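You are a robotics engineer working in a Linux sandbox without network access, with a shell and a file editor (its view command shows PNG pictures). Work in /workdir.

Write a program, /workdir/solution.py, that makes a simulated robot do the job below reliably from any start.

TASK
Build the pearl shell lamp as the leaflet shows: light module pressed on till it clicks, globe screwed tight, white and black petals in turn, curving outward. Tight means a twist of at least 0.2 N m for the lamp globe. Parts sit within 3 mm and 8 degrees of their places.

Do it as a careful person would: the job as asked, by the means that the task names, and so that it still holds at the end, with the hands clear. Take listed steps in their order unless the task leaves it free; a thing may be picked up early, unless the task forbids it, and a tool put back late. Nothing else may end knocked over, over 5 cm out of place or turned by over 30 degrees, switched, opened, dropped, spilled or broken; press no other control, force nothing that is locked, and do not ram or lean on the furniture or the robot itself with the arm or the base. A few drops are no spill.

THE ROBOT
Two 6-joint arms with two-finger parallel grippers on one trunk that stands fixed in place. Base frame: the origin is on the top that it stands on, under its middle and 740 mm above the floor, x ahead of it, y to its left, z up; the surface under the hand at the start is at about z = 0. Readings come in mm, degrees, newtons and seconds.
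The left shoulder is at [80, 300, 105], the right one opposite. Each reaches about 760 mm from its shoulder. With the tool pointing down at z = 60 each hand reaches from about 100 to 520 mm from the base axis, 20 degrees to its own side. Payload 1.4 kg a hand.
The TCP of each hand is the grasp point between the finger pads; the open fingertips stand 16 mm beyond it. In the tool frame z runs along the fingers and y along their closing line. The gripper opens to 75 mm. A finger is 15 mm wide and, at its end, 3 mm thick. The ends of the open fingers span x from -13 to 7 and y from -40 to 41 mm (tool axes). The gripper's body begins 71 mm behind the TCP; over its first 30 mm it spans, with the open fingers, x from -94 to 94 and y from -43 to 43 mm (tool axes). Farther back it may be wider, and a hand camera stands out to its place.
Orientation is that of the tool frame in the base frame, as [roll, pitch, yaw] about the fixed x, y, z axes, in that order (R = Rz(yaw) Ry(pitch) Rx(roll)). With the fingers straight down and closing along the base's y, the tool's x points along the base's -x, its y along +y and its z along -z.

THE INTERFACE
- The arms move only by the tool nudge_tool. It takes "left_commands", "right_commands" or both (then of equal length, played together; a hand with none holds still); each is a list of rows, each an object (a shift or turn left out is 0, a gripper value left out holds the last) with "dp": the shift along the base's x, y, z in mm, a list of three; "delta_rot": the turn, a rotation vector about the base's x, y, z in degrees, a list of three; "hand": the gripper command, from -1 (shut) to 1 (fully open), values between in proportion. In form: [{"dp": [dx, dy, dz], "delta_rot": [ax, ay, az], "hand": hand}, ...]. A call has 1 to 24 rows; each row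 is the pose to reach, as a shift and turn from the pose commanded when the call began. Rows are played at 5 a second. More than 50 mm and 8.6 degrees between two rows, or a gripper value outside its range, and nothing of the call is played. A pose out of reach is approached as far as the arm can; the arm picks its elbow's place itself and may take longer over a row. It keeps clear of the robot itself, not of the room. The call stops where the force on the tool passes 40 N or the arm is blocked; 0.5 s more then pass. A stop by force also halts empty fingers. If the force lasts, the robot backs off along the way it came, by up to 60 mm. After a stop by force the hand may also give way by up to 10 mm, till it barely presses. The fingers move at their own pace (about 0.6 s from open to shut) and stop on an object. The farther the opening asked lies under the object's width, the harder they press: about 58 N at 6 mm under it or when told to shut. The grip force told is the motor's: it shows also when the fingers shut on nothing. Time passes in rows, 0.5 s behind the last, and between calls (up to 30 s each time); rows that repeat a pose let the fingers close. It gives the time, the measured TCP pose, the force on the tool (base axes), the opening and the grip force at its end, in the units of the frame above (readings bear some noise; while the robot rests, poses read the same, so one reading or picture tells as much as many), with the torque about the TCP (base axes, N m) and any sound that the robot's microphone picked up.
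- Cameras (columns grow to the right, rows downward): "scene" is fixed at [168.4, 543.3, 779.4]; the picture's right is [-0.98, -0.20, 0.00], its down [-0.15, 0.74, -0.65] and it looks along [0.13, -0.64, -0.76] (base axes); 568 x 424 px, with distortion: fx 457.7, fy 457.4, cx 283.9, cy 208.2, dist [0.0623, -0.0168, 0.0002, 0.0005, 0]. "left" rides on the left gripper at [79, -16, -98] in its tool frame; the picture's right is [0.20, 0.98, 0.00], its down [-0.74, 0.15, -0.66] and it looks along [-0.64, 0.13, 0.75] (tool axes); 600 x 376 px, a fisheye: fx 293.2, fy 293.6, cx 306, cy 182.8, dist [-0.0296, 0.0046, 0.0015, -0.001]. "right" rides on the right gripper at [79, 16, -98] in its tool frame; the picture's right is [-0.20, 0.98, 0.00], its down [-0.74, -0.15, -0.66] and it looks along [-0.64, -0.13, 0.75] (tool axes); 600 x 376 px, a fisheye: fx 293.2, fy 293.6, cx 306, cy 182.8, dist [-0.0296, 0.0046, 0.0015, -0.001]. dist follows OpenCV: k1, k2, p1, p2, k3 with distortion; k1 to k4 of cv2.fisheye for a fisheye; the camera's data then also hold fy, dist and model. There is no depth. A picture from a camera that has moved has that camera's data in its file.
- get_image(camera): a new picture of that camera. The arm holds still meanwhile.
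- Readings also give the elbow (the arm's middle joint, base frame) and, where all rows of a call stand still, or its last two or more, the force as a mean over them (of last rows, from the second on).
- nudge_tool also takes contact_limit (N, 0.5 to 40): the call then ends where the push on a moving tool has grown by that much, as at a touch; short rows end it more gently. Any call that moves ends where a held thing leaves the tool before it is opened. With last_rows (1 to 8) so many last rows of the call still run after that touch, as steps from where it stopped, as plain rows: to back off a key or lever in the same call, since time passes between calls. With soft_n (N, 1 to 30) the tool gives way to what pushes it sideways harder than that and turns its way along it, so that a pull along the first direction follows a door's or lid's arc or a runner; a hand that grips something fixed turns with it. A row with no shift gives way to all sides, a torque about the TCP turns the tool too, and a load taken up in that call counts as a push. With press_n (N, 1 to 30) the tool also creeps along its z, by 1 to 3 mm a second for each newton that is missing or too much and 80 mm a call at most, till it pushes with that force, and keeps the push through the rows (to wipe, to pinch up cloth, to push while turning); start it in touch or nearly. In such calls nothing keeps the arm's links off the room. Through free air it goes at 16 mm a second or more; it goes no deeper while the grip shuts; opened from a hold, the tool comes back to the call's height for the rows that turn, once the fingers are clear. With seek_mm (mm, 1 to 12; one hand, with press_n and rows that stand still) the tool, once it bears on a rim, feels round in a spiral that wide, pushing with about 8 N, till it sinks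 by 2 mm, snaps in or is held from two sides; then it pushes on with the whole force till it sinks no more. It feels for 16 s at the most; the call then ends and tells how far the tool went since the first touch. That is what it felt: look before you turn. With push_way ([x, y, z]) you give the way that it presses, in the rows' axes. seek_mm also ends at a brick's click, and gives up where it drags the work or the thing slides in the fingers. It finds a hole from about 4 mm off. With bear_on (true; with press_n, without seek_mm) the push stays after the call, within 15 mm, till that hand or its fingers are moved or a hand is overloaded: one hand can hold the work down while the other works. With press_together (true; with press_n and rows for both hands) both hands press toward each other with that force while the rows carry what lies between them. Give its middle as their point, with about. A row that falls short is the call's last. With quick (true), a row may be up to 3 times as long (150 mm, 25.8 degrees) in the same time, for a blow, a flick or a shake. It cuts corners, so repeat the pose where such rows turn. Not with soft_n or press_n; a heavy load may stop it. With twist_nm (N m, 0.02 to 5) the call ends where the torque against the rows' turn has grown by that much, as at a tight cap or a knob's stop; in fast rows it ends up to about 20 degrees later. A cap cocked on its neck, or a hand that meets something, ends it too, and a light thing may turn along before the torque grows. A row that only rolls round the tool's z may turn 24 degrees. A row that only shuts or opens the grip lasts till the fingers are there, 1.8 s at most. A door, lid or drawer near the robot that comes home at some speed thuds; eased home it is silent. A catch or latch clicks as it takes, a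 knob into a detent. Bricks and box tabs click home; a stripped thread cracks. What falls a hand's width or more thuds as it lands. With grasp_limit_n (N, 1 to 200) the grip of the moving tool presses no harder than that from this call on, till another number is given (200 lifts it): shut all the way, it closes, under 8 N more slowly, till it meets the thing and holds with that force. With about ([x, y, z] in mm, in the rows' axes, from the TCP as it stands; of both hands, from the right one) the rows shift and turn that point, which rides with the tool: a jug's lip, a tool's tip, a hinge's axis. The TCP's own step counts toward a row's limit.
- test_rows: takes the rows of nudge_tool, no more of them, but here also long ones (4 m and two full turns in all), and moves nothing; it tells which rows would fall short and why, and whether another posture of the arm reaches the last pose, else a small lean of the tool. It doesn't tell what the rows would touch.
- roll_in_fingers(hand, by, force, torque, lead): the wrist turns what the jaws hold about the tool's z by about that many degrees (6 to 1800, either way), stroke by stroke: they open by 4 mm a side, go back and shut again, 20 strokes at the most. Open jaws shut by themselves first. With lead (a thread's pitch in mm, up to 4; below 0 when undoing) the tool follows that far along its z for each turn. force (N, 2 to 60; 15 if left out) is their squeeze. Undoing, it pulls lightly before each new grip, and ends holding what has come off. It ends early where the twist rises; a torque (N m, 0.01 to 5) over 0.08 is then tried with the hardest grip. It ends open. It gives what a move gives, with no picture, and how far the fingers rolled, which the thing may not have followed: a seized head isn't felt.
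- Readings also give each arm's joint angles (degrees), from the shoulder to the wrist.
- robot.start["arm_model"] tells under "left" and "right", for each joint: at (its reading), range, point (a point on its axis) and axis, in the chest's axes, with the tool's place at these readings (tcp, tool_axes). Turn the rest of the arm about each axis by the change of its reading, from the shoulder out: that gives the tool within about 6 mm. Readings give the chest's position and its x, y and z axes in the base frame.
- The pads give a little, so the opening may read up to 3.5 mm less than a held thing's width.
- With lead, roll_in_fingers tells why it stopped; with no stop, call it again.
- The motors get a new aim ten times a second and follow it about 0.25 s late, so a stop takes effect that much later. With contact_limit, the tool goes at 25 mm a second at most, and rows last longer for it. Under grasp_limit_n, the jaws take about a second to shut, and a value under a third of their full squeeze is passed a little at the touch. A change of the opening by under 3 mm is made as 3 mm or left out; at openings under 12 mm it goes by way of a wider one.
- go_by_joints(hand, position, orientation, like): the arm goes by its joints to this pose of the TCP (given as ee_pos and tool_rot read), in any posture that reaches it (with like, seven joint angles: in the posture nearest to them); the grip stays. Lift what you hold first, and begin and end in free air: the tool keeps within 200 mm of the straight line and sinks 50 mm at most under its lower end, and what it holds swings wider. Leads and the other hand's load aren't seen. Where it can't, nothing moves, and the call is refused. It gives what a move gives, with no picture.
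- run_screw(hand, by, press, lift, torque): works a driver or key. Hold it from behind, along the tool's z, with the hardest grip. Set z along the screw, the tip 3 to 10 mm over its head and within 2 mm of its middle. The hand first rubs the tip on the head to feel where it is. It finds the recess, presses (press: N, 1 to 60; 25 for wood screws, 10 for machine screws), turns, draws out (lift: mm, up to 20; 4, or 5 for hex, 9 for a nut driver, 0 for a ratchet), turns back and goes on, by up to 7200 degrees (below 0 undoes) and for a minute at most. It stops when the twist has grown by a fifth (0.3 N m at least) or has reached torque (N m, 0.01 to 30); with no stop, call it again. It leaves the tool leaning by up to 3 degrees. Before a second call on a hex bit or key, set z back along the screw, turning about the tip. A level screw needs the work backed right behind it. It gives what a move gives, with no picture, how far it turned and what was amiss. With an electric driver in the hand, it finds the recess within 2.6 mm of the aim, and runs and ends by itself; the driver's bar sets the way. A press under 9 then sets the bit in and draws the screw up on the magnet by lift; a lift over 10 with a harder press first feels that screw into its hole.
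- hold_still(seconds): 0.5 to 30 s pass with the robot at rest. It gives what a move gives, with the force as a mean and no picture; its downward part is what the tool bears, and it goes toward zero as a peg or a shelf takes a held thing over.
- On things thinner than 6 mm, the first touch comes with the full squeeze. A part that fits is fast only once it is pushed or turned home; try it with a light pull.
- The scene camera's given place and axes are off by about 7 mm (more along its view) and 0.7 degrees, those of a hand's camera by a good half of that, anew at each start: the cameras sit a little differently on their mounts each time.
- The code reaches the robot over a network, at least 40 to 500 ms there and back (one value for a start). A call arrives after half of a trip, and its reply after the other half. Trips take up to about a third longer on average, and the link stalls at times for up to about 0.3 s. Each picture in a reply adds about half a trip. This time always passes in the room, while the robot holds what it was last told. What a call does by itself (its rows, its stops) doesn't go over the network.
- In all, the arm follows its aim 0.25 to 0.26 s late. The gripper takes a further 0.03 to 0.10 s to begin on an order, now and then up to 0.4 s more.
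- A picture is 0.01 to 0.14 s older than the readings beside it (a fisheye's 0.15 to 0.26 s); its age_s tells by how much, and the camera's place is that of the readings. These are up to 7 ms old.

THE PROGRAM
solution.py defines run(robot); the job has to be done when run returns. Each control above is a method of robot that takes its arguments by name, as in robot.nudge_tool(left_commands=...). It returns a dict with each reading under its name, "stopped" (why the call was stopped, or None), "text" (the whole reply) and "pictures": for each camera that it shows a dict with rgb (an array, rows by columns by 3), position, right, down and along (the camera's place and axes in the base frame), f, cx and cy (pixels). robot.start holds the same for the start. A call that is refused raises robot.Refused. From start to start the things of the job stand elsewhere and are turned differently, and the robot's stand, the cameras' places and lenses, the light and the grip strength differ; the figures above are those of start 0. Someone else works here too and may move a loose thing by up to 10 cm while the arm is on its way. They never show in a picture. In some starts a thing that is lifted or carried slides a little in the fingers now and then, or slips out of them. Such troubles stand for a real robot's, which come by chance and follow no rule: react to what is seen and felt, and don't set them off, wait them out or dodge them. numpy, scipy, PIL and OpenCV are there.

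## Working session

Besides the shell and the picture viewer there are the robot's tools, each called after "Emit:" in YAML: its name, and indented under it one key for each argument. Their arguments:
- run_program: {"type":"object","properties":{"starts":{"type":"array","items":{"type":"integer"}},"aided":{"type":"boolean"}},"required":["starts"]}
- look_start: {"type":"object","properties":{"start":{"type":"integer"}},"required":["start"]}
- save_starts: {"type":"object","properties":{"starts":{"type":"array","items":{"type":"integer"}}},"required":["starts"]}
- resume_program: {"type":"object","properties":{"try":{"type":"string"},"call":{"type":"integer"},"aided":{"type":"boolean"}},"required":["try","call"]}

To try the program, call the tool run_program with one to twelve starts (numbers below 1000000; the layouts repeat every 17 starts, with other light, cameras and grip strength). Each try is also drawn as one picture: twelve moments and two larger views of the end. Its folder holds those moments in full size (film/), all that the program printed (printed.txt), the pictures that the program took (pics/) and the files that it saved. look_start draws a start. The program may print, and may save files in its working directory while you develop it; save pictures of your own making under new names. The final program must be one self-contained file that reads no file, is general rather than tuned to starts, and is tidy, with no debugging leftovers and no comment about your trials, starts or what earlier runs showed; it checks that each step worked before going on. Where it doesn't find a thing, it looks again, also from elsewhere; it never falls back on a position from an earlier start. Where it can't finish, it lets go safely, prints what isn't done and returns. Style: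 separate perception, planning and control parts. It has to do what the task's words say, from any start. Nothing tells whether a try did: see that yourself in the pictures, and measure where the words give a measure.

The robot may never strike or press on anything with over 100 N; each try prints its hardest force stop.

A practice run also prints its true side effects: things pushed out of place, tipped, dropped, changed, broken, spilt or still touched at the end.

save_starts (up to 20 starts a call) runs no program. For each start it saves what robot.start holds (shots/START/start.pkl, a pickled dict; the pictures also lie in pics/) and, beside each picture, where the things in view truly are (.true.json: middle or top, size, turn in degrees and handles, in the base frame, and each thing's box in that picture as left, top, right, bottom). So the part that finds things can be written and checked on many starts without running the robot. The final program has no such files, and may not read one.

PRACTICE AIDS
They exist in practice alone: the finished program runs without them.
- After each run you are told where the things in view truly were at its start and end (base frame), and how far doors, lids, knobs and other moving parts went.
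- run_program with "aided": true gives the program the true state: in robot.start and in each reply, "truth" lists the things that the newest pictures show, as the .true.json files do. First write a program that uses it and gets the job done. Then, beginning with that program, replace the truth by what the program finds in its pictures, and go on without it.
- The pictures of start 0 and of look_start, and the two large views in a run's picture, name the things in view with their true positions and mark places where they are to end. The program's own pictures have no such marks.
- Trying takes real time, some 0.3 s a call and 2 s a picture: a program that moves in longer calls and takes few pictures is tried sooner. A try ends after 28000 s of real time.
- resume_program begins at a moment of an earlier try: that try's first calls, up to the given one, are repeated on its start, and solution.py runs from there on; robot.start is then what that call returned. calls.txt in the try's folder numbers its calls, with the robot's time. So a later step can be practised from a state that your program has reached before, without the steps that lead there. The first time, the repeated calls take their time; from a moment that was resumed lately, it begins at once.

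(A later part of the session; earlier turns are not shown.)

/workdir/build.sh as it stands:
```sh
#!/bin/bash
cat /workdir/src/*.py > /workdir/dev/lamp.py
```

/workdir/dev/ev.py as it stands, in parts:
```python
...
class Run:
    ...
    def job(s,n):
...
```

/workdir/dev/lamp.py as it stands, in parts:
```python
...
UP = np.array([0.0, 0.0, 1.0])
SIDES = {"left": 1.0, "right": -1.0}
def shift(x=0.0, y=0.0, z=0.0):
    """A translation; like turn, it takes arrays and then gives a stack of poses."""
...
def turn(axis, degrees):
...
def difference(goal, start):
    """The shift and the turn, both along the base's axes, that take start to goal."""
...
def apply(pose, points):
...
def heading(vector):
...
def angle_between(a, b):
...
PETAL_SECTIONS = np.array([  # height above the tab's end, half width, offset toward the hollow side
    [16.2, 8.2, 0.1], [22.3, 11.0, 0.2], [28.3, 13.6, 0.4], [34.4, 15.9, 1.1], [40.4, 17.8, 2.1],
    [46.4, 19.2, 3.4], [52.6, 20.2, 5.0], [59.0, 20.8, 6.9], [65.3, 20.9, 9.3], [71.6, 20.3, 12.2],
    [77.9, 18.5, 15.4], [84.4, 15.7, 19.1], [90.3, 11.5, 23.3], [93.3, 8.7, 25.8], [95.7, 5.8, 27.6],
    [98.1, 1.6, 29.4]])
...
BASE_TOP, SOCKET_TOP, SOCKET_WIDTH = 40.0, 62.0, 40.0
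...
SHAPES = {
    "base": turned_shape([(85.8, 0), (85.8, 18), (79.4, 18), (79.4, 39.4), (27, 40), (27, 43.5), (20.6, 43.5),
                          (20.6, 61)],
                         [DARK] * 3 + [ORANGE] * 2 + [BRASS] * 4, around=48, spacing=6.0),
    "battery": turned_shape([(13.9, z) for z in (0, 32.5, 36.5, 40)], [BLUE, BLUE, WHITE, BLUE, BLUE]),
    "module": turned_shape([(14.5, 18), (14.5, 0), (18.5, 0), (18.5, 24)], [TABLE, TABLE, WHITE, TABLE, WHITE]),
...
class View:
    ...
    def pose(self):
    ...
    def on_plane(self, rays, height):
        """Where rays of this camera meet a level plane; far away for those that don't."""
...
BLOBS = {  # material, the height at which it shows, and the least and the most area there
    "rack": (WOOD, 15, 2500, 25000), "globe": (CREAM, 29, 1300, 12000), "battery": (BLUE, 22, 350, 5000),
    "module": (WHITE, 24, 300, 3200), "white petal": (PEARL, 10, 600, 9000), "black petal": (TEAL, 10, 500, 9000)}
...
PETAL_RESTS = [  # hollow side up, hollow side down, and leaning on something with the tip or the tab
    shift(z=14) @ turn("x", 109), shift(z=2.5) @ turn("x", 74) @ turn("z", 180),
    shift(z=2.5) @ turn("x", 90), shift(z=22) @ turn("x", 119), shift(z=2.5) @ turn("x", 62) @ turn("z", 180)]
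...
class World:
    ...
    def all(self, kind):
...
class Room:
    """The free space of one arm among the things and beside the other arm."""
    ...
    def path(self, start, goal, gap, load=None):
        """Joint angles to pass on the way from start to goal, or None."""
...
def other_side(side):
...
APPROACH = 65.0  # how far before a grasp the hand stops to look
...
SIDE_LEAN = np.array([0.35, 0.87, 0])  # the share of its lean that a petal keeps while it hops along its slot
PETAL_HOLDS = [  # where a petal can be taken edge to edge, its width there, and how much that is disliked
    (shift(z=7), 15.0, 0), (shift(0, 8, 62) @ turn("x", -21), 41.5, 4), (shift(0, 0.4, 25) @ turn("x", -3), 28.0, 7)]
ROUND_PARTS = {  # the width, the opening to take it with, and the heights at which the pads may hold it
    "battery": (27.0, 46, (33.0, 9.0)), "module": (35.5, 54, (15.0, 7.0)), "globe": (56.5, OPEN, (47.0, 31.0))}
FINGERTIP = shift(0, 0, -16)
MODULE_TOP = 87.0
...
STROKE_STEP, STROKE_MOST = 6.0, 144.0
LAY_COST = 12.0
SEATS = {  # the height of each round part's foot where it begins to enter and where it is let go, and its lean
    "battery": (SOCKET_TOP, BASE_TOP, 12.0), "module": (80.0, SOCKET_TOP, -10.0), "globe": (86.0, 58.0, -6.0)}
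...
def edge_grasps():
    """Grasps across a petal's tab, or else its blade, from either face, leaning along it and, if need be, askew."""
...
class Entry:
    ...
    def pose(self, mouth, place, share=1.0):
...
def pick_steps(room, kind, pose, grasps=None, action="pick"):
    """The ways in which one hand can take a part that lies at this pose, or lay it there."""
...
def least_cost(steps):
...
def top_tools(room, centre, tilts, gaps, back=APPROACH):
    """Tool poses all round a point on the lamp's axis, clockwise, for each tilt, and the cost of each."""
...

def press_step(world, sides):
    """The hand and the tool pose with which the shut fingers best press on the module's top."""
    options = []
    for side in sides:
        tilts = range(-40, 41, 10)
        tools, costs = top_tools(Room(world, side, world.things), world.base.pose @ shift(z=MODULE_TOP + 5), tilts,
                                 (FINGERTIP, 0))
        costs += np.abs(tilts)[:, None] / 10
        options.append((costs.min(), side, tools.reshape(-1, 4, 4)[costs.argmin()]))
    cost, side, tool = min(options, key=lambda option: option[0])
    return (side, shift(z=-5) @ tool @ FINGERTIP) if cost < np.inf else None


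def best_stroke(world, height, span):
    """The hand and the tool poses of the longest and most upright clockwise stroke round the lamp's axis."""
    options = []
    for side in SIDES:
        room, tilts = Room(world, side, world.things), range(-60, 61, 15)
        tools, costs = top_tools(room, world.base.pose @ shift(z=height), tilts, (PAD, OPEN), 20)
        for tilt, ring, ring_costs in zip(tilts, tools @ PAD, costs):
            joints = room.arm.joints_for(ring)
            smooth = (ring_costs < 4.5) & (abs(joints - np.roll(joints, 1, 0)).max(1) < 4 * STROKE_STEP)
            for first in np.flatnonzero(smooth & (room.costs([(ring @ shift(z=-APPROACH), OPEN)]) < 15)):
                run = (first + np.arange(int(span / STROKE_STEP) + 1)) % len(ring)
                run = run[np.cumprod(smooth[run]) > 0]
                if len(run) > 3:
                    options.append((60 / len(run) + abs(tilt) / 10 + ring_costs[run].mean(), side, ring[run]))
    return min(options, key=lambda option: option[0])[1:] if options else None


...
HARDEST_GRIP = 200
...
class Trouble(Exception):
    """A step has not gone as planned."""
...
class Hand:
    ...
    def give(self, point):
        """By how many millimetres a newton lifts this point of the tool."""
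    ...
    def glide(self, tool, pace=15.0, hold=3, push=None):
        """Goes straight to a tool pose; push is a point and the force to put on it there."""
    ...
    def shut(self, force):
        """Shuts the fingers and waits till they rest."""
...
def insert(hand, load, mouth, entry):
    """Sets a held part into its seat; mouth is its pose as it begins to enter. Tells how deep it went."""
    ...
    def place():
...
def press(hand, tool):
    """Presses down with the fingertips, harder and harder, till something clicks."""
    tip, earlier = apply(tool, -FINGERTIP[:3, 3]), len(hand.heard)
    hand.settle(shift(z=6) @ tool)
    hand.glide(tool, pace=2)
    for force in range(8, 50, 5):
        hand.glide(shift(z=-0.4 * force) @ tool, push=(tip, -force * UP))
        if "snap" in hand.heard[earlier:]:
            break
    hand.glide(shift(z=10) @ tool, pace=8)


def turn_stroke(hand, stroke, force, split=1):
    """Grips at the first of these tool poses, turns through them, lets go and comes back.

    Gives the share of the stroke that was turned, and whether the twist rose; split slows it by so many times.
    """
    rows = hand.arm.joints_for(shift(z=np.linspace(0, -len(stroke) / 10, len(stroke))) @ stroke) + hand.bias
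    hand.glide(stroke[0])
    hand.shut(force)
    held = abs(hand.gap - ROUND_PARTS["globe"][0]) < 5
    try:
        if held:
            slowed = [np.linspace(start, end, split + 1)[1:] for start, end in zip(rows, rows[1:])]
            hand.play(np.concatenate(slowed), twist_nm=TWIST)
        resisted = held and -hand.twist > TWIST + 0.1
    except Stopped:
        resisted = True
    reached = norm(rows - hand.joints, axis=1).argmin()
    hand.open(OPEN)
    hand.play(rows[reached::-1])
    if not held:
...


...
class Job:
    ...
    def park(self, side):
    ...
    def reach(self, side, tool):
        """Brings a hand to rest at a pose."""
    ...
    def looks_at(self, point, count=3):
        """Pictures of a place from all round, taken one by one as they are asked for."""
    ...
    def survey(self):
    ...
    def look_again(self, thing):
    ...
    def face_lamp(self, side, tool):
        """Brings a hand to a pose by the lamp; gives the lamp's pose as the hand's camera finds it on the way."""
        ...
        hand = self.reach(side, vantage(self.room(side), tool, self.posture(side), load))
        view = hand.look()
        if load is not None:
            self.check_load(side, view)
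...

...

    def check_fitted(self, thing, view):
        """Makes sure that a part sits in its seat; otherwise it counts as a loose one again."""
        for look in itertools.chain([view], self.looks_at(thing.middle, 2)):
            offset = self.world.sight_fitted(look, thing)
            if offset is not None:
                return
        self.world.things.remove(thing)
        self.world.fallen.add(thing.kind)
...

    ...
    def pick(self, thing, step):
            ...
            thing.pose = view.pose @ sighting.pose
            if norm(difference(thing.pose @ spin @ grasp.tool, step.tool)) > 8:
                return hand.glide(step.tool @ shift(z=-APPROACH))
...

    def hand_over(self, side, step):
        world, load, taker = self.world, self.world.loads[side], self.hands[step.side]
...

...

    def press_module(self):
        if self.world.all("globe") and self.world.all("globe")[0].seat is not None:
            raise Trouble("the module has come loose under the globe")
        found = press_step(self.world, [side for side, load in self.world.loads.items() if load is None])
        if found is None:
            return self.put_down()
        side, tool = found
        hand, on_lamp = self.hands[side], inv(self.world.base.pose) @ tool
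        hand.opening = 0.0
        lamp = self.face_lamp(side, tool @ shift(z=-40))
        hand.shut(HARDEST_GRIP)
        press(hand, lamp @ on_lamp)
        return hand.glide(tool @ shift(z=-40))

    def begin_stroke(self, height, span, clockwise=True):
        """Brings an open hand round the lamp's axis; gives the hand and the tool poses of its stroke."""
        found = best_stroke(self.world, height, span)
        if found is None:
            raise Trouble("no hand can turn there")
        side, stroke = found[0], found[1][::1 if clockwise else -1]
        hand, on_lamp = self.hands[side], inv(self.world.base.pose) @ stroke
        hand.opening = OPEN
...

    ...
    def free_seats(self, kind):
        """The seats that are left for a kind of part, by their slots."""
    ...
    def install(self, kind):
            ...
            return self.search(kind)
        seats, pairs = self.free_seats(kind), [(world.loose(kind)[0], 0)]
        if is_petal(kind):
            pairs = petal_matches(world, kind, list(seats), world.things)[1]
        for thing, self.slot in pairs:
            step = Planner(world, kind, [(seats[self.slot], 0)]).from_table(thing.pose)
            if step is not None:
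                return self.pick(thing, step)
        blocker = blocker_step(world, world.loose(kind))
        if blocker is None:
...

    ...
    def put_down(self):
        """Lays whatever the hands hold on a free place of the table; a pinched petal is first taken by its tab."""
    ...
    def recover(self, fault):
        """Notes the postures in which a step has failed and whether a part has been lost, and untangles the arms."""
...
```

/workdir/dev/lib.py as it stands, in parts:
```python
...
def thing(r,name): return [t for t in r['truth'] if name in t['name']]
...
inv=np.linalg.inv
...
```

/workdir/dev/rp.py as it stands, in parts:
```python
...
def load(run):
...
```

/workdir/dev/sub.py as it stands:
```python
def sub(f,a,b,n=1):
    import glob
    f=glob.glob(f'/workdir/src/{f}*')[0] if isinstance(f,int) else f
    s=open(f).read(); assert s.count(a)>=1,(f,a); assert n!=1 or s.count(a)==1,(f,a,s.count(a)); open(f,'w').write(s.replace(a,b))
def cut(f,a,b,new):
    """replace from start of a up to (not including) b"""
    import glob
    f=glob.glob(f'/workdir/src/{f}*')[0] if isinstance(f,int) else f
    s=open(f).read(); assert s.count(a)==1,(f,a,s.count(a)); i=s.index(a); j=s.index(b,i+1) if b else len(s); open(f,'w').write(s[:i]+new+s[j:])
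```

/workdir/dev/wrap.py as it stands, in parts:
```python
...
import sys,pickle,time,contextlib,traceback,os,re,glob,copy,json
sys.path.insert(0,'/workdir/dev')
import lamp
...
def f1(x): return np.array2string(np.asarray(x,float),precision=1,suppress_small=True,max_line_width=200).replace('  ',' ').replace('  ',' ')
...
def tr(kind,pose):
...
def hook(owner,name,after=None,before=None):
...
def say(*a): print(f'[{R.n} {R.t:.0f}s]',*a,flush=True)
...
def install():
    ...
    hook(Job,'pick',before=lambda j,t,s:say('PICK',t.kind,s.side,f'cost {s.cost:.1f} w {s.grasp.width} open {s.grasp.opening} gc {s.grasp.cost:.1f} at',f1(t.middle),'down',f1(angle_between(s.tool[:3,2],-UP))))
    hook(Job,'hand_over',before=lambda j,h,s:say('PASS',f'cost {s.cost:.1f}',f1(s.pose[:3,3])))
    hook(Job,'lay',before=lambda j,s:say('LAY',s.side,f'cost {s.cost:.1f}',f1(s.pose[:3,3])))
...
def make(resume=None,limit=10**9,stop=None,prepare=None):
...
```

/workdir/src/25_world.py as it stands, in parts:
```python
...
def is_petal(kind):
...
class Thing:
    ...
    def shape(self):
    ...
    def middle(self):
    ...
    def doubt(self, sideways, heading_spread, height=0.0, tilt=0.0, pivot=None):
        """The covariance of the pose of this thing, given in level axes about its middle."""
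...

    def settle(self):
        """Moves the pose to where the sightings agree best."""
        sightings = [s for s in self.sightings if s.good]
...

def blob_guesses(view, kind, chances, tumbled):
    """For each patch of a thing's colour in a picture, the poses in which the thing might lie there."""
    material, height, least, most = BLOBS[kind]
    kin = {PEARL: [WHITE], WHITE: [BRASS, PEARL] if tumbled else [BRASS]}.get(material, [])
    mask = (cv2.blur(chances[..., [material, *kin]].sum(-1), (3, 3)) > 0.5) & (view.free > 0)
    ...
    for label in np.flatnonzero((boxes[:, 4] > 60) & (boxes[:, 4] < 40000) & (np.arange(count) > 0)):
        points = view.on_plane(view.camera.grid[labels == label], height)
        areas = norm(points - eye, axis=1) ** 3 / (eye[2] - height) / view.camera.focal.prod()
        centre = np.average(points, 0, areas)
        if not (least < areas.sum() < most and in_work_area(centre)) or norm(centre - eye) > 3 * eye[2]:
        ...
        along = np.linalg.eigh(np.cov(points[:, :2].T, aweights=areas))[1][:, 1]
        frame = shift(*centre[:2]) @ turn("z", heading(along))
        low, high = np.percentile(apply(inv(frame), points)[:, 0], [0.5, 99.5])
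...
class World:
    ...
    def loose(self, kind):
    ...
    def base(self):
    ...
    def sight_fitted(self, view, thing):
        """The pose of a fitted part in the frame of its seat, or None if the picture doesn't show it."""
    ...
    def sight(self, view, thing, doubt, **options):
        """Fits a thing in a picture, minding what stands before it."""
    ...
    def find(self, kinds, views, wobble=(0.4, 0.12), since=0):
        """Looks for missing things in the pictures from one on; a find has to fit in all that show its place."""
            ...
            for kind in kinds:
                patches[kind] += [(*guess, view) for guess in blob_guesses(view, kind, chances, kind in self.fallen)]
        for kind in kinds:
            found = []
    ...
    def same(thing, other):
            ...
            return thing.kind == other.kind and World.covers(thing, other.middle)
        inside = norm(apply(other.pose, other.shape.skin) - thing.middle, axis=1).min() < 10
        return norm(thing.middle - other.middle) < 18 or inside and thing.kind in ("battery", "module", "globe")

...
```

```bash
cd /workdir; cat > /tmp/e1.py <<'EOF'
import sys; sys.path.insert(0,'/workdir/dev')
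from sub import *
cut(35,'def press_step(world, sides):','def best_stroke(','''def press_step(world, sides, things, points):
    """The hand whose shut fingers best press down at these points among things, and its tool poses there, or None."""
    options, tilts = [], range(-40, 41, 10)
    for side in sides:
        room = Room(world, side, things)
        tools, costs = zip(*(top_tools(room, shift(*point + 5 * UP), tilts, (FINGERTIP, 0)) for point in points))
        costs = np.max(costs, 0) + np.abs(tilts)[:, None] / 10
        options.append((costs.min(), side, np.reshape(tools, (len(points), -1, 4, 4))[:, costs.argmin()]))
    cost, side, tools = min(options, key=lambda option: option[0])
    return (side, shift(z=-5) @ tools @ FINGERTIP) if cost < np.inf else None


def drag_step(world, petal):
    """If a petal is hard to take where it lies, the press_step that drags it by its belly to an easier place."""
    others = [thing for thing in world.things if thing is not petal]
    spine = apply(petal.pose, [(0, y, z) for z, _, y in PETAL_SECTIONS[3:10]])
    belly = spine[np.argmin(spine[:, 2] * petal.pose[2, 1])] + 1.7 * UP
    skin = apply(petal.pose, petal.shape.skin[::3])
    walls = np.concatenate([apply(thing.pose, thing.shape.skin) for thing in others])
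    walls = cKDTree(walls[walls[:, 2] > skin[:, 2].min() + 4, :2])

    def crowding(move):
        return np.maximum(6 - walls.query((skin + move)[:, :2])[0], 0).sum()

    def pick_cost(move, grasps=None):
        moved = Thing(petal.kind, shift(*move) @ petal.pose)
        return least_cost([step for side in SIDES for step in pick_steps(
            Room(world, side, others + [moved]), petal.kind, moved.pose, grasps)])

    now, plain = pick_cost(0 * UP), [grasp for grasp in edge_grasps() if grasp.cost < 2.5]
    if now < HARD_PICK:
        return None
    moves = apply(turn("z", np.arange(0, 360, 20)), [[35, 0, 0], [60, 0, 0]]).reshape(-1, 3)
    free = [move for move in moves if max(crowding(move * k / 5) for k in range(1, 6)) < crowding(0) + 10]
    costs = [max(pick_cost(share * move, plain) for share in (0.75, 1)) + norm(move) / 50 for move in free]
    steps = (press_step(world, SIDES, others, [belly, belly + free[k]]) for k in np.argsort(costs) if costs[k] < now - 2)
    return next(filter(None, steps), None)


''')
sub(35,'LAY_COST = 12.0\n','LAY_COST, HARD_PICK = 12.0, 7.5\n')
sub(40,'def turn_stroke(','''def drag(hand, start, end):
    """Presses lightly on what lies under the fingertips at one tool pose and slides it toward another.

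    Gives how far the fingertips went.
    """
    pressed = shift(z=-0.5 - 3 * hand.give(apply(start, -FINGERTIP[:3, 3])))
    hand.settle(shift(z=6) @ start)
    hand.glide(pressed @ start, pace=3)
    before = hand.tool
    hand.glide(pressed @ end, pace=3)
    way = difference(hand.tool, before)[:3] * [1, 1, 0]
    hand.glide(shift(z=12) @ hand.tool, pace=4, hold=0)
    return way


def turn_stroke(''')
sub(50,'''    def check_fitted(self, thing, view):
        """Makes sure that a part sits in its seat; otherwise it counts as a loose one again."""
        for look in itertools.chain([view], self.looks_at(thing.middle, 2)):
            offset = self.world.sight_fitted(look, thing)
            if offset is not None:
                return
''','''    def spot(self, hand, thing, slack):
        """Corrects a loose part's pose by a hand's camera; tells whether that shows the part."""
        view = hand.look()
        sighting = self.world.sight(view, thing, thing.doubt(slack, slack, 1.5, 2.0 if is_petal(thing.kind) else 0.7))
        if sighting.good:
            thing.pose = view.pose @ sighting.pose
        return sighting.good

    def check_fitted(self, thing, *views):
        """Makes sure that a part sits in its seat; otherwise it counts as a loose one again."""
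        for view in itertools.chain(views, self.looks_at(thing.middle, 2)):
            if self.world.sight_fitted(view, thing) is not None:
                return
''')
cut(50,'''            view = hand.look()
            sighting = world.sight(view, thing, thing.doubt(slack, slack''','''            if norm(difference(thing.pose @ spin''','''            if not self.spot(hand, thing, slack):
                hand.glide(step.tool @ shift(z=-APPROACH))
                return self.look_again(thing)
''')
sub(50,'''    def hand_over(self, side, step):''','''    def drag_aside(self, petal, side, tools):
        hand, before = self.hands[side], petal.pose
        self.park(other_side(side))
        hand.opening = 0.0
        self.reach(side, tools[0] @ shift(z=-50))
        seen = self.spot(hand, petal, 4)
        if seen and norm(difference(petal.pose, before)) < 8:
            way = drag(hand, *petal.pose @ inv(before) @ tools)
            petal.pose = shift(*0.9 * way) @ petal.pose
            hand.glide(hand.tool @ shift(z=-50))
            seen = self.spot(hand, petal, 6)
        if not seen:
            self.look_again(petal)

    def hand_over(self, side, step):''')
cut(50,'    def press_module(self):','    def begin_stroke(','''    def press_module(self):
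        world, module = self.world, self.world.all("module")[0]
        if any(thing.kind == "globe" for thing in world.fitted):
            raise Trouble("the module has come loose under the globe")
        if "pop" in self.heard:
            self.check_fitted(module)
        empty = [side for side, load in world.loads.items() if load is None]
        found = press_step(world, empty, world.things, [apply(world.base.pose, MODULE_TOP * UP)])
        if found is None:
            return self.put_down()
        side, (tool,) = found
        hand, on_lamp = self.hands[side], inv(world.base.pose) @ tool
        hand.opening = 0.0
        lamp = self.face_lamp(side, tool @ shift(z=-40))
        press(hand, lamp @ on_lamp)
        hand.glide(tool @ shift(z=-40))
        if not self.clicked:
            self.check_fitted(module, hand.look())
            raise Trouble("the module has not clicked")

''')
sub(40,'''    tip, earlier = apply(tool, -FINGERTIP[:3, 3]), len(hand.heard)
''','''    tip, earlier = apply(tool, -FINGERTIP[:3, 3]), len(hand.heard)
    hand.shut(HARDEST_GRIP)
''')
sub(40,'''-FINGERTIP[:3, 3])))
    hand.settle''','''-FINGERTIP[:3, 3])))
    hand.shut(HARDEST_GRIP)
    hand.settle''')
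sub(50,'''        for thing, self.slot in pairs:
            step =''','''        for thing, self.slot in pairs:
            dragging = is_petal(kind) and drag_step(world, thing)
            if dragging:
                return self.drag_aside(thing, *dragging)
            step =''')
sub('/workdir/dev/wrap.py',"    hook(Job,'hand_over',","""    hook(Job,'drag_aside',before=lambda j,t,s,T:say('DRAG',t.kind,s,f1(t.middle),'up' if t.pose[2,1]>0 else 'down','by',f1(T[1][:2,3]-T[0][:2,3]),'down',f1(angle_between(T[0][:3,2],-UP)),tr(t.kind,t.pose)),after=lambda r,c,j,t,s,T:say('  now',f1(t.middle),tr(t.kind,t.pose)))
    hook(lamp,'drag',after=lambda r,c,*a:say('  tip went',f1(r)))
    hook(Job,'hand_over',""")
EOF
python3 /tmp/e1.py && ./build.sh && cat > dev/dr.py <<'EOF'
from plan1 import *
from ev import Run
for a in sys.argv[1:]:
    if '_' in a: W=Run(a).job(42).world
    else: W=world(int(a))
    for t in W.things:
        if is_petal(t.kind):
            c=least_cost([s for h in SIDES for s in pick_steps(Room(W,h,W.things),t.kind,t.pose)])
            if c>5:
                t0=time.time(); d=drag_step(W,t); o=''
                if d:
                    m=d[1][1][:3,3]-d[1][0][:3,3]; p=t.pose; t.pose=shift(*.85*m)@p
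                    o=(d[0],m.round(),'tilt %.0f'%angle_between(d[1][0][:3,2],-UP),'then %.1f'%least_cost([s for h in SIDES for s in pick_steps(Room(W,h,W.things),t.kind,t.pose)])); t.pose=p
                print(a,t.kind,t.middle.round(),'up' if t.pose[2,1]>0 else 'down','%.1f'%c,o,'%.1fs'%(time.time()-t0),flush=True)
EOF
dev/py dr.py 2 4 6 7 9 10 11 056_start234 056_start236 056_start225 055_start218 2>&1 | head -50
```

```text
2 white petal [420. 134.  16.] up 7.2  0.3s
2 black petal [ 362. -463.   17.] up 5.5  0.4s
4 black petal [ 497. -413.   11.] up 40.0  3.4s
4 black petal [ 171. -315.   11.] up 15.9 ('right', array([56., 21.,  0.]), 'tilt 0', 'then 2.8') 3.8s
4 black petal [ 411. -318.   19.] up 6.2  0.3s
6 black petal [ 297. -279.   11.] up 15.1 ('right', array([-30.,  52.,   0.]), 'tilt 0', 'then 1.8') 5.6s
7 white petal [464. 301.  11.] up 9.1 ('left', array([-27.,  22.,   0.]), 'tilt 0', 'then 1.9') 7.2s
7 black petal [ 326. -126.   11.] up 11.5 ('right', array([-33., -12.,   0.]), 'tilt 0', 'then 2.1') 9.6s
7 black petal [ 519. -441.   11.] up 40.0  2.9s
7 black petal [ 436. -185.   11.] up 15.0 ('right', array([-30.,  52.,   0.]), 'tilt 0', 'then 1.9') 3.4s
9 white petal [413. 559.  11.] up 17.6 ('left', array([-27.,  22.,   0.]), 'tilt 0', 'then 3.1') 2.4s
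9 black petal [473. -91.  10.] up 40.0 ('right', array([-56., -21.,   0.]), 'tilt 40', 'then 2.1') 6.0s
9 black petal [299. -56.   2.] down 5.5  0.9s
10 white petal [465.  47.  10.] up 40.0  3.0s
10 white petal [ 127. -189.   12.] up 12.1 ('right', array([18., 30.,  0.]), 'tilt 0', 'then 1.9') 7.3s
10 black petal [ 486. -546.   11.] up 40.0  4.8s
11 white petal [144. 368.  12.] up 7.1  0.4s
056_start234 white petal [400. 308.  11.] up 18.6 ('left', array([ 27., -22.,   0.]), 'tilt 0', 'then 1.8') 6.8s
056_start236 white petal [246. 136.  16.] up 5.2  1.1s
056_start225 white petal [242. 232.  14.] down 40.0  1.2s
056_start225 black petal [ 410. -317.   17.] up 6.3  0.3s
056_start225 black petal [ 169. -313.   11.] up 10.0 ('right', array([46., 39.,  0.]), 'tilt 0', 'then 2.7') 4.0s
055_start218 black petal [ 416. -479.   11.] up 15.8 ('right', array([27., 22.,  0.]), 'tilt 0', 'then 2.6') 4.8s
```

```bash
cd /workdir; for f in runs/05[2456]*/out.txt; do awk -v f=${f:5:12} '/PICK/{p=$0; n=0} /PICK.* w (41.5|28)/{on=1; print f, substr($0,1,110); next} on && /Trying|gap|LAY|PASS|PICK/{print "      ", substr($0,1,110); if(/Trying|LAY|PASS|PICK/) on=0}' $f; done | head -80; sed -i 's/    else: W=world(int(a))/    else: W=world(int(a)); W.note_free_table()/' dev/dr.py; dev/py dr.py 4 7 9 10
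```

```text
052_start155 [591 977s] PICK white petal left cost 27.2 w 41.5 open 60.5 gc 4.9 at [419.8 132.7 15.9] down 12.2
       [601 994s]   gap 41.1 slip [ 0.6 0. -0.6 -0. 0.1 -0. ]
       Trying again: no way on for the white petal.
052_start159 [718 1355s] PICK black petal right cost 28.6 w 28.0 open 38.0 gc 5.5 at [ 297.4 -278.8 11.4] down 31.
       [728 1377s]   gap 26.4 slip [-0.2 0. 0.9 0. -0. -0. ]
       [730 1379s] LAY right cost 20.2 [281.4 36.2 14. ]
054_start176 [355 542s] PICK black petal right cost 26.0 w 28.0 open 47.0 gc 4.0 at [ 336.6 -268. 14. ] down 26.5
       [375 575s] PICK black petal right cost 22.6 w 15.0 open 34.0 gc 0.2 at [ 353.1 -268.9 9.4] down 4.2
054_start180 [255 468s] PICK white petal right cost 30.0 w 41.5 open 60.5 gc 6.3 at [ 127.5 -186.9 14. ] down 14.5
       Trying again: the right arm stopped: out of reach, approached as far as the arm can: row 4 (row 4: the arm wou
054_start180 [275 513s] PICK white petal left cost 30.5 w 41.5 open 60.5 gc 6.0 at [ 127.2 -187.2 14.2] down 29.4
       [285 534s]   gap 41.0 slip [-3.1 -0. 6.7 -0. -0.9 -0. ]
       [287 536s] LAY left cost 16.8 [222. -40.1 14. ]
055_start206 [418 720s] PICK white petal left cost 18.3 w 41.5 open 60.5 gc 4.7 at [420.4 133.9 15.8] down 7.4
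       [430 742s]   gap 41.0 slip [ 1.2 0. 0.4 0. 0.4 -0. ]
       [432 745s] PASS cost 7.0 [307.1 64.9 154. ]
055_start211 [756 1249s] PICK black petal left cost 15.5 w 28.0 open 47.0 gc 4.8 at [ 325.4 -126.2 10.9] down 31.
       [766 1269s]   gap 28.1 slip [-1.4 -0. 0.4 0. -0. -0. ]
       Trying again: the left arm stopped: stopped in row 6 (left hand): the held thing left the tool; the commanded 
055_start211 [780 1292s] PICK black petal left cost 17.1 w 28.0 open 47.0 gc 4.8 at [ 322.9 -118.4 10.4] down 31.2
       Trying again: the left hand has missed the black petal.
055_start214 [395 838s] PICK white petal right cost 30.7 w 41.5 open 60.5 gc 6.3 at [ 125.8 -187.9 13.9] down 13.9
       Trying again: the right arm stopped: out of reach, approached as far as the arm can: row 5 (row 5: the arm wou
055_start214 [417 889s] PICK white petal left cost 30.4 w 41.5 open 60.5 gc 6.0 at [ 127.7 -186.9 14.1] down 29.2
       [426 911s]   gap 41.1 slip [-2.9 0. 6.7 -0. -0.8 0. ]
       [428 914s] LAY left cost 16.8 [294.6 -65.1 14. ]
055_start218 [577 1080s] PICK black petal right cost 35.8 w 41.5 open 51.5 gc 7.7 at [ 415.8 -479.4 10.9] down 3.2
       [588 1103s]   gap 41.0 slip [ 0.3 -0. -0.5 -0. -0.3 0. ]
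       [590 1105s] LAY right cost 19.9 [296.6 5.4 14. ]
055_start220 [559 1025s] PICK white petal right cost 14.0 w 41.5 open 60.5 gc 5.5 at [197.7 105. 38.3] down 17.8
       [570 1052s]   gap 41.1 slip [ 1. -0. 0.8 -0. 0.6 0. ]
       [572 1055s] PASS cost 6.3 [298.8 -36.5 133.4]
055_start220 [592 1098s] PICK white petal left cost 26.1 w 28.0 open 47.0 gc 3.6 at [459.3 202.7 0.6] down 1.9
       Trying again: the left hand has missed the white petal.
055_start220 [612 1131s] PICK white petal left cost 27.0 w 28.0 open 47.0 gc 4.5 at [459.4 184.5 0. ] down 13.7
       Trying again: the left hand has missed the white petal.
055_start220 [632 1164s] PICK white petal left cost 27.5 w 28.0 open 47.0 gc 5.1 at [462. 167.6 0.1] down 13.8
       Trying again: the left hand has missed the white petal.
055_start220 [653 1198s] PICK white petal left cost 27.9 w 41.5 open 60.5 gc 4.9 at [464.9 149.3 0.2] down 25.7
       [661 1213s]   gap 41.1 slip [ 1.8 -0. -1.4 -0. 0.1 0. ]
       [663 1215s] LAY left cost 22.5 [342.6 113.1 2.5]
055_start220 [966 1729s] PICK black petal right cost 23.1 w 41.5 open 51.5 gc 7.5 at [355.5 26.1 15.5] down 13.7
       [977 1753s]   gap 40.8 slip [ 0.8 2.7 -1.1 11.6 -0. -3.1]
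       [979 1755s] PASS cost 9.1 [388.7 6.5 136.4]
056_start227 [648 1162s] PICK black petal right cost 32.7 w 28.0 open 38.0 gc 9.4 at [ 297.9 -278.2 11.2] down 30.5
       [659 1184s]   gap 26.6 slip [-1.7 0. 1.8 0. -0.5 -0. ]
       Trying again: the right arm stopped: stopped in row 3 (right hand): the held thing left the tool; the commande
056_start230 [392 708s] PICK white petal left cost 36.6 w 28.0 open 47.0 gc 10.3 at [411.1 558.4 11.2] down 14.3
       Trying again: the left hand has missed the white petal.
4 black petal [ 497. -413.   11.] up 40.0  3.4s
4 black petal [ 171. -315.   11.] up 15.9 ('right', array([56., 21.,  0.]), 'tilt 0', 'then 2.8') 3.8s
4 black petal [ 411. -318.   19.] up 6.2  0.3s
7 white petal [464. 301.  11.] up 9.1 ('left', array([-27.,  22.,   0.]), 'tilt 0', 'then 1.9') 7.0s
7 black petal [ 326. -126.   11.] up 11.5 ('right', array([-33., -12.,   0.]), 'tilt 0', 'then 2.1') 9.9s
7 black petal [ 519. -441.   11.] up 40.0  3.1s
7 black petal [ 436. -185.   11.] up 15.0 ('right', array([-30.,  52.,   0.]), 'tilt 0', 'then 1.9') 3.7s
9 white petal [413. 559.  11.] up 17.6 ('left', array([-27.,  22.,   0.]), 'tilt 0', 'then 3.1') 2.4s
9 black petal [473. -91.  10.] up 40.0 ('right', array([-56., -21.,   0.]), 'tilt 40', 'then 2.1') 5.8s
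9 black petal [299. -56.   2.] down 5.5  1.0s
10 white petal [465.  47.  10.] up 40.0  3.1s
10 white petal [ 127. -189.   12.] up 12.1 ('right', array([18., 30.,  0.]), 'tilt 0', 'then 1.9') 7.9s
10 black petal [ 486. -546.   11.] up 40.0  5.0s
```

```bash
cd /workdir; for f in runs/05[2456]*/out.txt; do awk -v f=${f:5:12} '/PICK.*petal/{on=0; s=$0; sub(/.* at \[/,"",s); sub(/\].*/,"",s); n=split(s,a," "); if(a[n]<7){on=1; print f, substr($0,1,110)}; next} on && /Trying|take|gap|LAY|PASS/{x=$0; sub(/truth \[[^]]*\]/,"",x); print "      ", substr(x,1,110); if(/Trying|LAY|PASS/) on=0}' $f; done | head -70
```

```text
054_start178 [274 456s] PICK white petal right cost 8.7 w 15.0 open 34.0 gc 1.8 at [163.9 -23.5 2.7] down 1.
       [281 472s]   take  tilt 75 err [ 0.5 -1.9 4.8] dtilt -0.1
       [284 479s]   gap 15.1 slip [ 1.5 -0. 0.6 0. 0. 0. ]
       [286 481s] PASS cost 5.0 [388.7 6.5 136.4]
054_start179 [325 469s] PICK black petal right cost 13.2 w 15.0 open 25.0 gc 2.5 at [298.3 -57.5 1.9] down 1.6
       [333 483s]   take  tilt 75 err [-2.3 -1.4 2. ] dtilt -0.5
       [336 489s]   gap 15.4 slip [-0.6 -0. -1.2 0. -0.1 -0. ]
       [338 491s] PASS cost 7.9 [388.7 6.5 136.4]
055_start212 [445 957s] PICK white petal right cost 8.8 w 15.0 open 34.0 gc 1.8 at [169.6 -12. 2.7] down 1.
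       [452 976s]   take  tilt 75 err [-3.2 -3.5 3.4] dtilt -0.8
       [455 984s]   gap 15.1 slip [-0.4 0. 2.4 0. 0.5 -0. ]
       [457 986s] PASS cost 5.0 [388.7 6.5 136.4]
055_start220 [592 1098s] PICK white petal left cost 26.1 w 28.0 open 47.0 gc 3.6 at [459.3 202.7 0.6] down 1.9
       [598 1107s]   take  tilt 75 err [-0.5 -0.3 -4.4] dtilt -1.0
       Trying again: the left hand has missed the white petal.
055_start220 [612 1131s] PICK white petal left cost 27.0 w 28.0 open 47.0 gc 4.5 at [459.4 184.5 0. ] down 13.7
       [618 1140s]   take  tilt 75 err [ 0.2 -0.8 -3.7] dtilt 0.4
       Trying again: the left hand has missed the white petal.
055_start220 [632 1164s] PICK white petal left cost 27.5 w 28.0 open 47.0 gc 5.1 at [462. 167.6 0.1] down 13.8
       [638 1176s]   take  tilt 75 err [ 0.5 -0.6 -2.6] dtilt -2.2
       Trying again: the left hand has missed the white petal.
055_start220 [653 1198s] PICK white petal left cost 27.9 w 41.5 open 60.5 gc 4.9 at [464.9 149.3 0.2] down 25.7
       [658 1206s]   take  tilt 75 err [ 0.3 -0.7 -4.6] dtilt -0.6
       [661 1213s]   gap 41.1 slip [ 1.8 -0. -1.4 -0. 0.1 0. ]
       [663 1215s] LAY left cost 22.5 [342.6 113.1 2.5]
055_start220 [672 1239s] PICK white petal right cost 11.7 w 15.0 open 34.0 gc 2.1 at [385.7 140.3 2.7] down 16.
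       [680 1258s]   take  tilt 75 err [ 2.8 -2.1 -0.3] dtilt -1.3
       [683 1266s]   gap 15.3 slip [ 1.3 -0. -1.2 0. -0. 0. ]
       [685 1268s] PASS cost 5.5 [336.7 97. 128.5]
055_start220 [877 1598s] PICK black petal left cost 10.2 w 15.0 open 34.0 gc 2.0 at [222.9 228.1 2.3] down 14.9
       [884 1612s]   take  tilt 75 err [1.2 0.4 0.5] dtilt -0.4
       [887 1619s]   gap 15.3 slip [ 0.3 -0. 0.1 -0. 0.2 -0. ]
       [889 1622s] PASS cost 5.0 [367.5 129. 152.1]
056_start230 [713 1206s] PICK black petal left cost 21.8 w 15.0 open 34.0 gc 4.0 at [297.3 -56.2 1.8] down 15.
       [721 1224s]   take  tilt 75 err [-3.4 1.1 0.3] dtilt -1.9
       [724 1231s]   gap 15.1 slip [ 0.4 2.4 1. 10.1 0.4 17.3]
       [726 1233s] PASS cost 11.2 [394.4 -22.1 225. ]
056_start234 [707 1133s] PICK black petal left cost 15.0 w 15.0 open 34.0 gc 2.0 at [ 460.7 -207.1 6.6] down 41.
       [712 1139s]   take  tilt 108 err [-1.4 0.9 -6.8] dtilt 1.1
       [715 1146s]   gap 15.1 slip [-0.1 0. -0.2 -0. 0.1 -0. ]
       [717 1148s] PASS cost 9.5 [231.1 7.8 227. ]
056_start236 [628 1147s] PICK black petal left cost 16.6 w 15.0 open 34.0 gc 4.0 at [ 181.2 -247.7 6.7] down 48.7
       [636 1162s]   take  tilt 108 err [-7.1 -1.3 -3.3] dtilt 2.3
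       [639 1169s]   gap 15.1 slip [ 0.7 2.3 -0.2 10. 0.1 17.3]
       [641 1171s] LAY left cost 17.7 [157.3 -69.8 14. ]
```

```bash
cd /workdir; cat > /tmp/e2.py <<'EOF'
import sys; sys.path.insert(0,'/workdir/dev')
from sub import *
cut(35,'PETAL_HOLDS = [','ROUND_PARTS = {','''PETAL_HOLDS = [  # where a petal can be taken edge to edge, its width there, and how much that is disliked
    (shift(z=7), 15.0, 0), (shift(0, 8, 62) @ turn("x", -21), 41.5, 4)]
''')
sub(25,'''def blob_guesses(view, kind, chances, tumbled):
    """For each patch of a thing's colour in a picture, the poses in which the thing might lie there."""
    material, height, least, most = BLOBS[kind]
''','''def blob_guesses(view, kind, chances, tumbled, floor):
    """For each patch of a thing's colour in a picture, the poses in which the thing might lie there on a floor."""
    material, height, least, most = BLOBS[kind]
''')
sub(25,'''        points = view.on_plane(view.camera.grid[labels == label], height)
        areas = norm(points - eye, axis=1) ** 3 / (eye[2] - height) / view.camera.focal.prod()
''','''        points = view.on_plane(view.camera.grid[labels == label], floor + height)
        areas = norm(points - eye, axis=1) ** 3 / (eye[2] - floor - height) / view.camera.focal.prod()
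''')
sub(25,'frame = shift(*centre[:2]) @ turn("z", heading(along))','frame = shift(*centre[:2], floor) @ turn("z", heading(along))')
sub(25,'''                patches[kind] += [(*guess, view) for guess in blob_guesses(view, kind, chances, kind in self.fallen)]
''','''                tumbled = kind in self.fallen
                patches[kind] += [(size, centre, poses, view) for floor in (0, BASE_TOP)[:1 + tumbled]
                                  for size, centre, poses in blob_guesses(view, kind, chances, tumbled, floor)
                                  if floor == 0 or norm((centre - self.base.middle)[:2]) < 90]
''')
sub(25,'axis=1).min() < 10\n        return norm(thing.middle','axis=1).min() < 8\n        return norm(thing.middle')
sub(25,'''    def settle(self):
        """Moves the pose''','''    def surface(self):
        """Raises a pose that a picture has put into the table."""
        self.pose = shift(z=max(-apply(self.pose, self.shape.points)[:, 2].min(), 0)) @ self.pose

    def settle(self):
        """Moves the pose''')
sub(50,'''        seats, pairs = self.free_seats(kind), [(world.loose(kind)[0], 0)]
''','''        for thing in world.loose(kind):
            thing.surface()
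        seats, pairs = self.free_seats(kind), [(world.loose(kind)[0], 0)]
''')
EOF
python3 /tmp/e2.py && ./build.sh && cat > dev/t7.py <<'EOF'
from rp import *
job,pic=load('057_start309'); W=job.world
F=sorted(int(os.path.basename(f).split('_')[0]) for f in glob.glob('/workdir/runs/057_start309/pics/*.png')); print(F[20:70])
print([(t.kind,t.middle.round()) for t in W.things])
print([apply(r,SHAPES['white petal'].points)[:,2].min() for r in PETAL_RESTS])
EOF
dev/py t7.py; cat runs/057_start309/printed.txt | head; sed -n 60,130p runs/057_start309/calls.txt | cut -c1-90 | grep -c .
```

```text
[45, 48, 50, 56, 58, 65, 70, 89, 94, 96, 102, 107, 132, 152, 155, 160, 166, 170, 175, 178, 183, 189, 192, 196, 201, 204, 207, 210, 213, 217, 220, 223, 226, 230, 234, 237, 240, 243, 247, 250, 253, 256, 259, 263, 267, 270, 275, 280, 284, 288]
[('base', array([378., -18.,  30.])), ('rack', array([ 363., -220.,    9.])), ('rack', array([362., 321.,   9.])), ('globe', array([ 243., -251.,   29.])), ('battery', array([277., 311.,  20.])), ('module', array([ 564., -112.,   12.])), ('white petal', array([174., 112.,  11.])), ('white petal', array([326., 160.,  12.])), ('white petal', array([448., 163.,  11.])), ('black petal', array([ 209., -102.,   11.])), ('black petal', array([ 545., -193.,   10.])), ('black petal', array([ 96., -99.,  11.]))]
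[np.float64(-0.29182451985579405), np.float64(0.19297192974803368), np.float64(0.10000000000000009), np.float64(-3.784379429379932), np.float64(0.3809257771385748)]
Trying again: the module has not gone in well.
Trying again: the module is not in its seat.
Trying again: the module is nowhere to be seen.
Trying again: the module is nowhere to be seen.
Trying again: the module is nowhere to be seen.
Trying again: the module is nowhere to be seen.
Trying again: the module is nowhere to be seen.
Trying again: the module is nowhere to be seen.
Trying again: the module is nowhere to be seen.
Trying again: the module is nowhere to be seen.
71
```

```bash
cd /workdir; cat > dev/t7.py <<'EOF'
from rp import *
job,pic=load('057_start309'); W=job.world
b=W.base.pose; W.things.remove(W.all('battery')[0]); W.things.append(Thing('battery',b@shift(z=40),seat=shift(z=40)))
W.things.remove(W.all('module')[0]); W.fallen.add('module'); V=[]
for k in [160,166,170,175,178,183,189,192,196]:
    V.append(pic(k)); n=len(W.things); t0=time.time(); W.find(['module'],V,since=-1)
    print(k,[(t.middle.round(),t.pose[2,2].round(2),round(t.evidence,2)) for t in W.things[n:]],'%.1f'%(time.time()-t0)); del W.things[n:]
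EOF
dev/py t7.py; cat > dev/x60.py <<'EOF'
"""drags the hard petals, picks each and lays it down"""
from wrap import *
import wrap
def exp(job):
    job.survey(); W=job.world
    for t in [t for t in W.things if is_petal(t.kind)]:
        n=0
        try:
            for _ in range(3):
                d=drag_step(W,t)
                if not d: break
                job.drag_aside(t,*d); n+=1
            if n and t in W.things:
                s=min((s for h in SIDES for s in pick_steps(Room(W,h,W.things),t.kind,t.pose)),key=lambda s:s.cost)
                job.pick(t,s); job.put_down()
        except Trouble as e: say('TR',e); job.recover(e)
    raise SystemExit
EOF
cat > solution.py <<'EOF'
import sys,os; sys.path.insert(0,'/workdir/dev'); import wrap,x60
n=int(os.getcwd().split('start')[-1])
run=wrap.make(stop=lambda j:j.clicked,limit=330) if n%17==3 else wrap.make(prepare=x60.exp)
EOF
```

```text
160 [(array([425.,  -4.,  52.]), np.float64(-1.0), np.float64(0.92))] 0.6
166 [(array([422.,  -2.,  52.]), np.float64(-1.0), np.float64(1.43))] 0.5
170 [(array([421.,  -2.,  52.]), np.float64(-1.0), np.float64(2.38))] 1.2
175 [(array([422.,  -3.,  52.]), np.float64(-1.0), np.float64(2.61))] 0.9
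178 [(array([422.,  -3.,  52.]), np.float64(-1.0), np.float64(2.57))] 1.0
183 [(array([424.,  -4.,  52.]), np.float64(-1.0), np.float64(2.2))] 1.0
189 [(array([424.,  -4.,  52.]), np.float64(-1.0), np.float64(2.24))] 1.4
192 [(array([424.,  -3.,  52.]), np.float64(-1.0), np.float64(2.21))] 1.2
196 [(array([424.,  -4.,  52.]), np.float64(-1.0), np.float64(2.08))] 1.4
```

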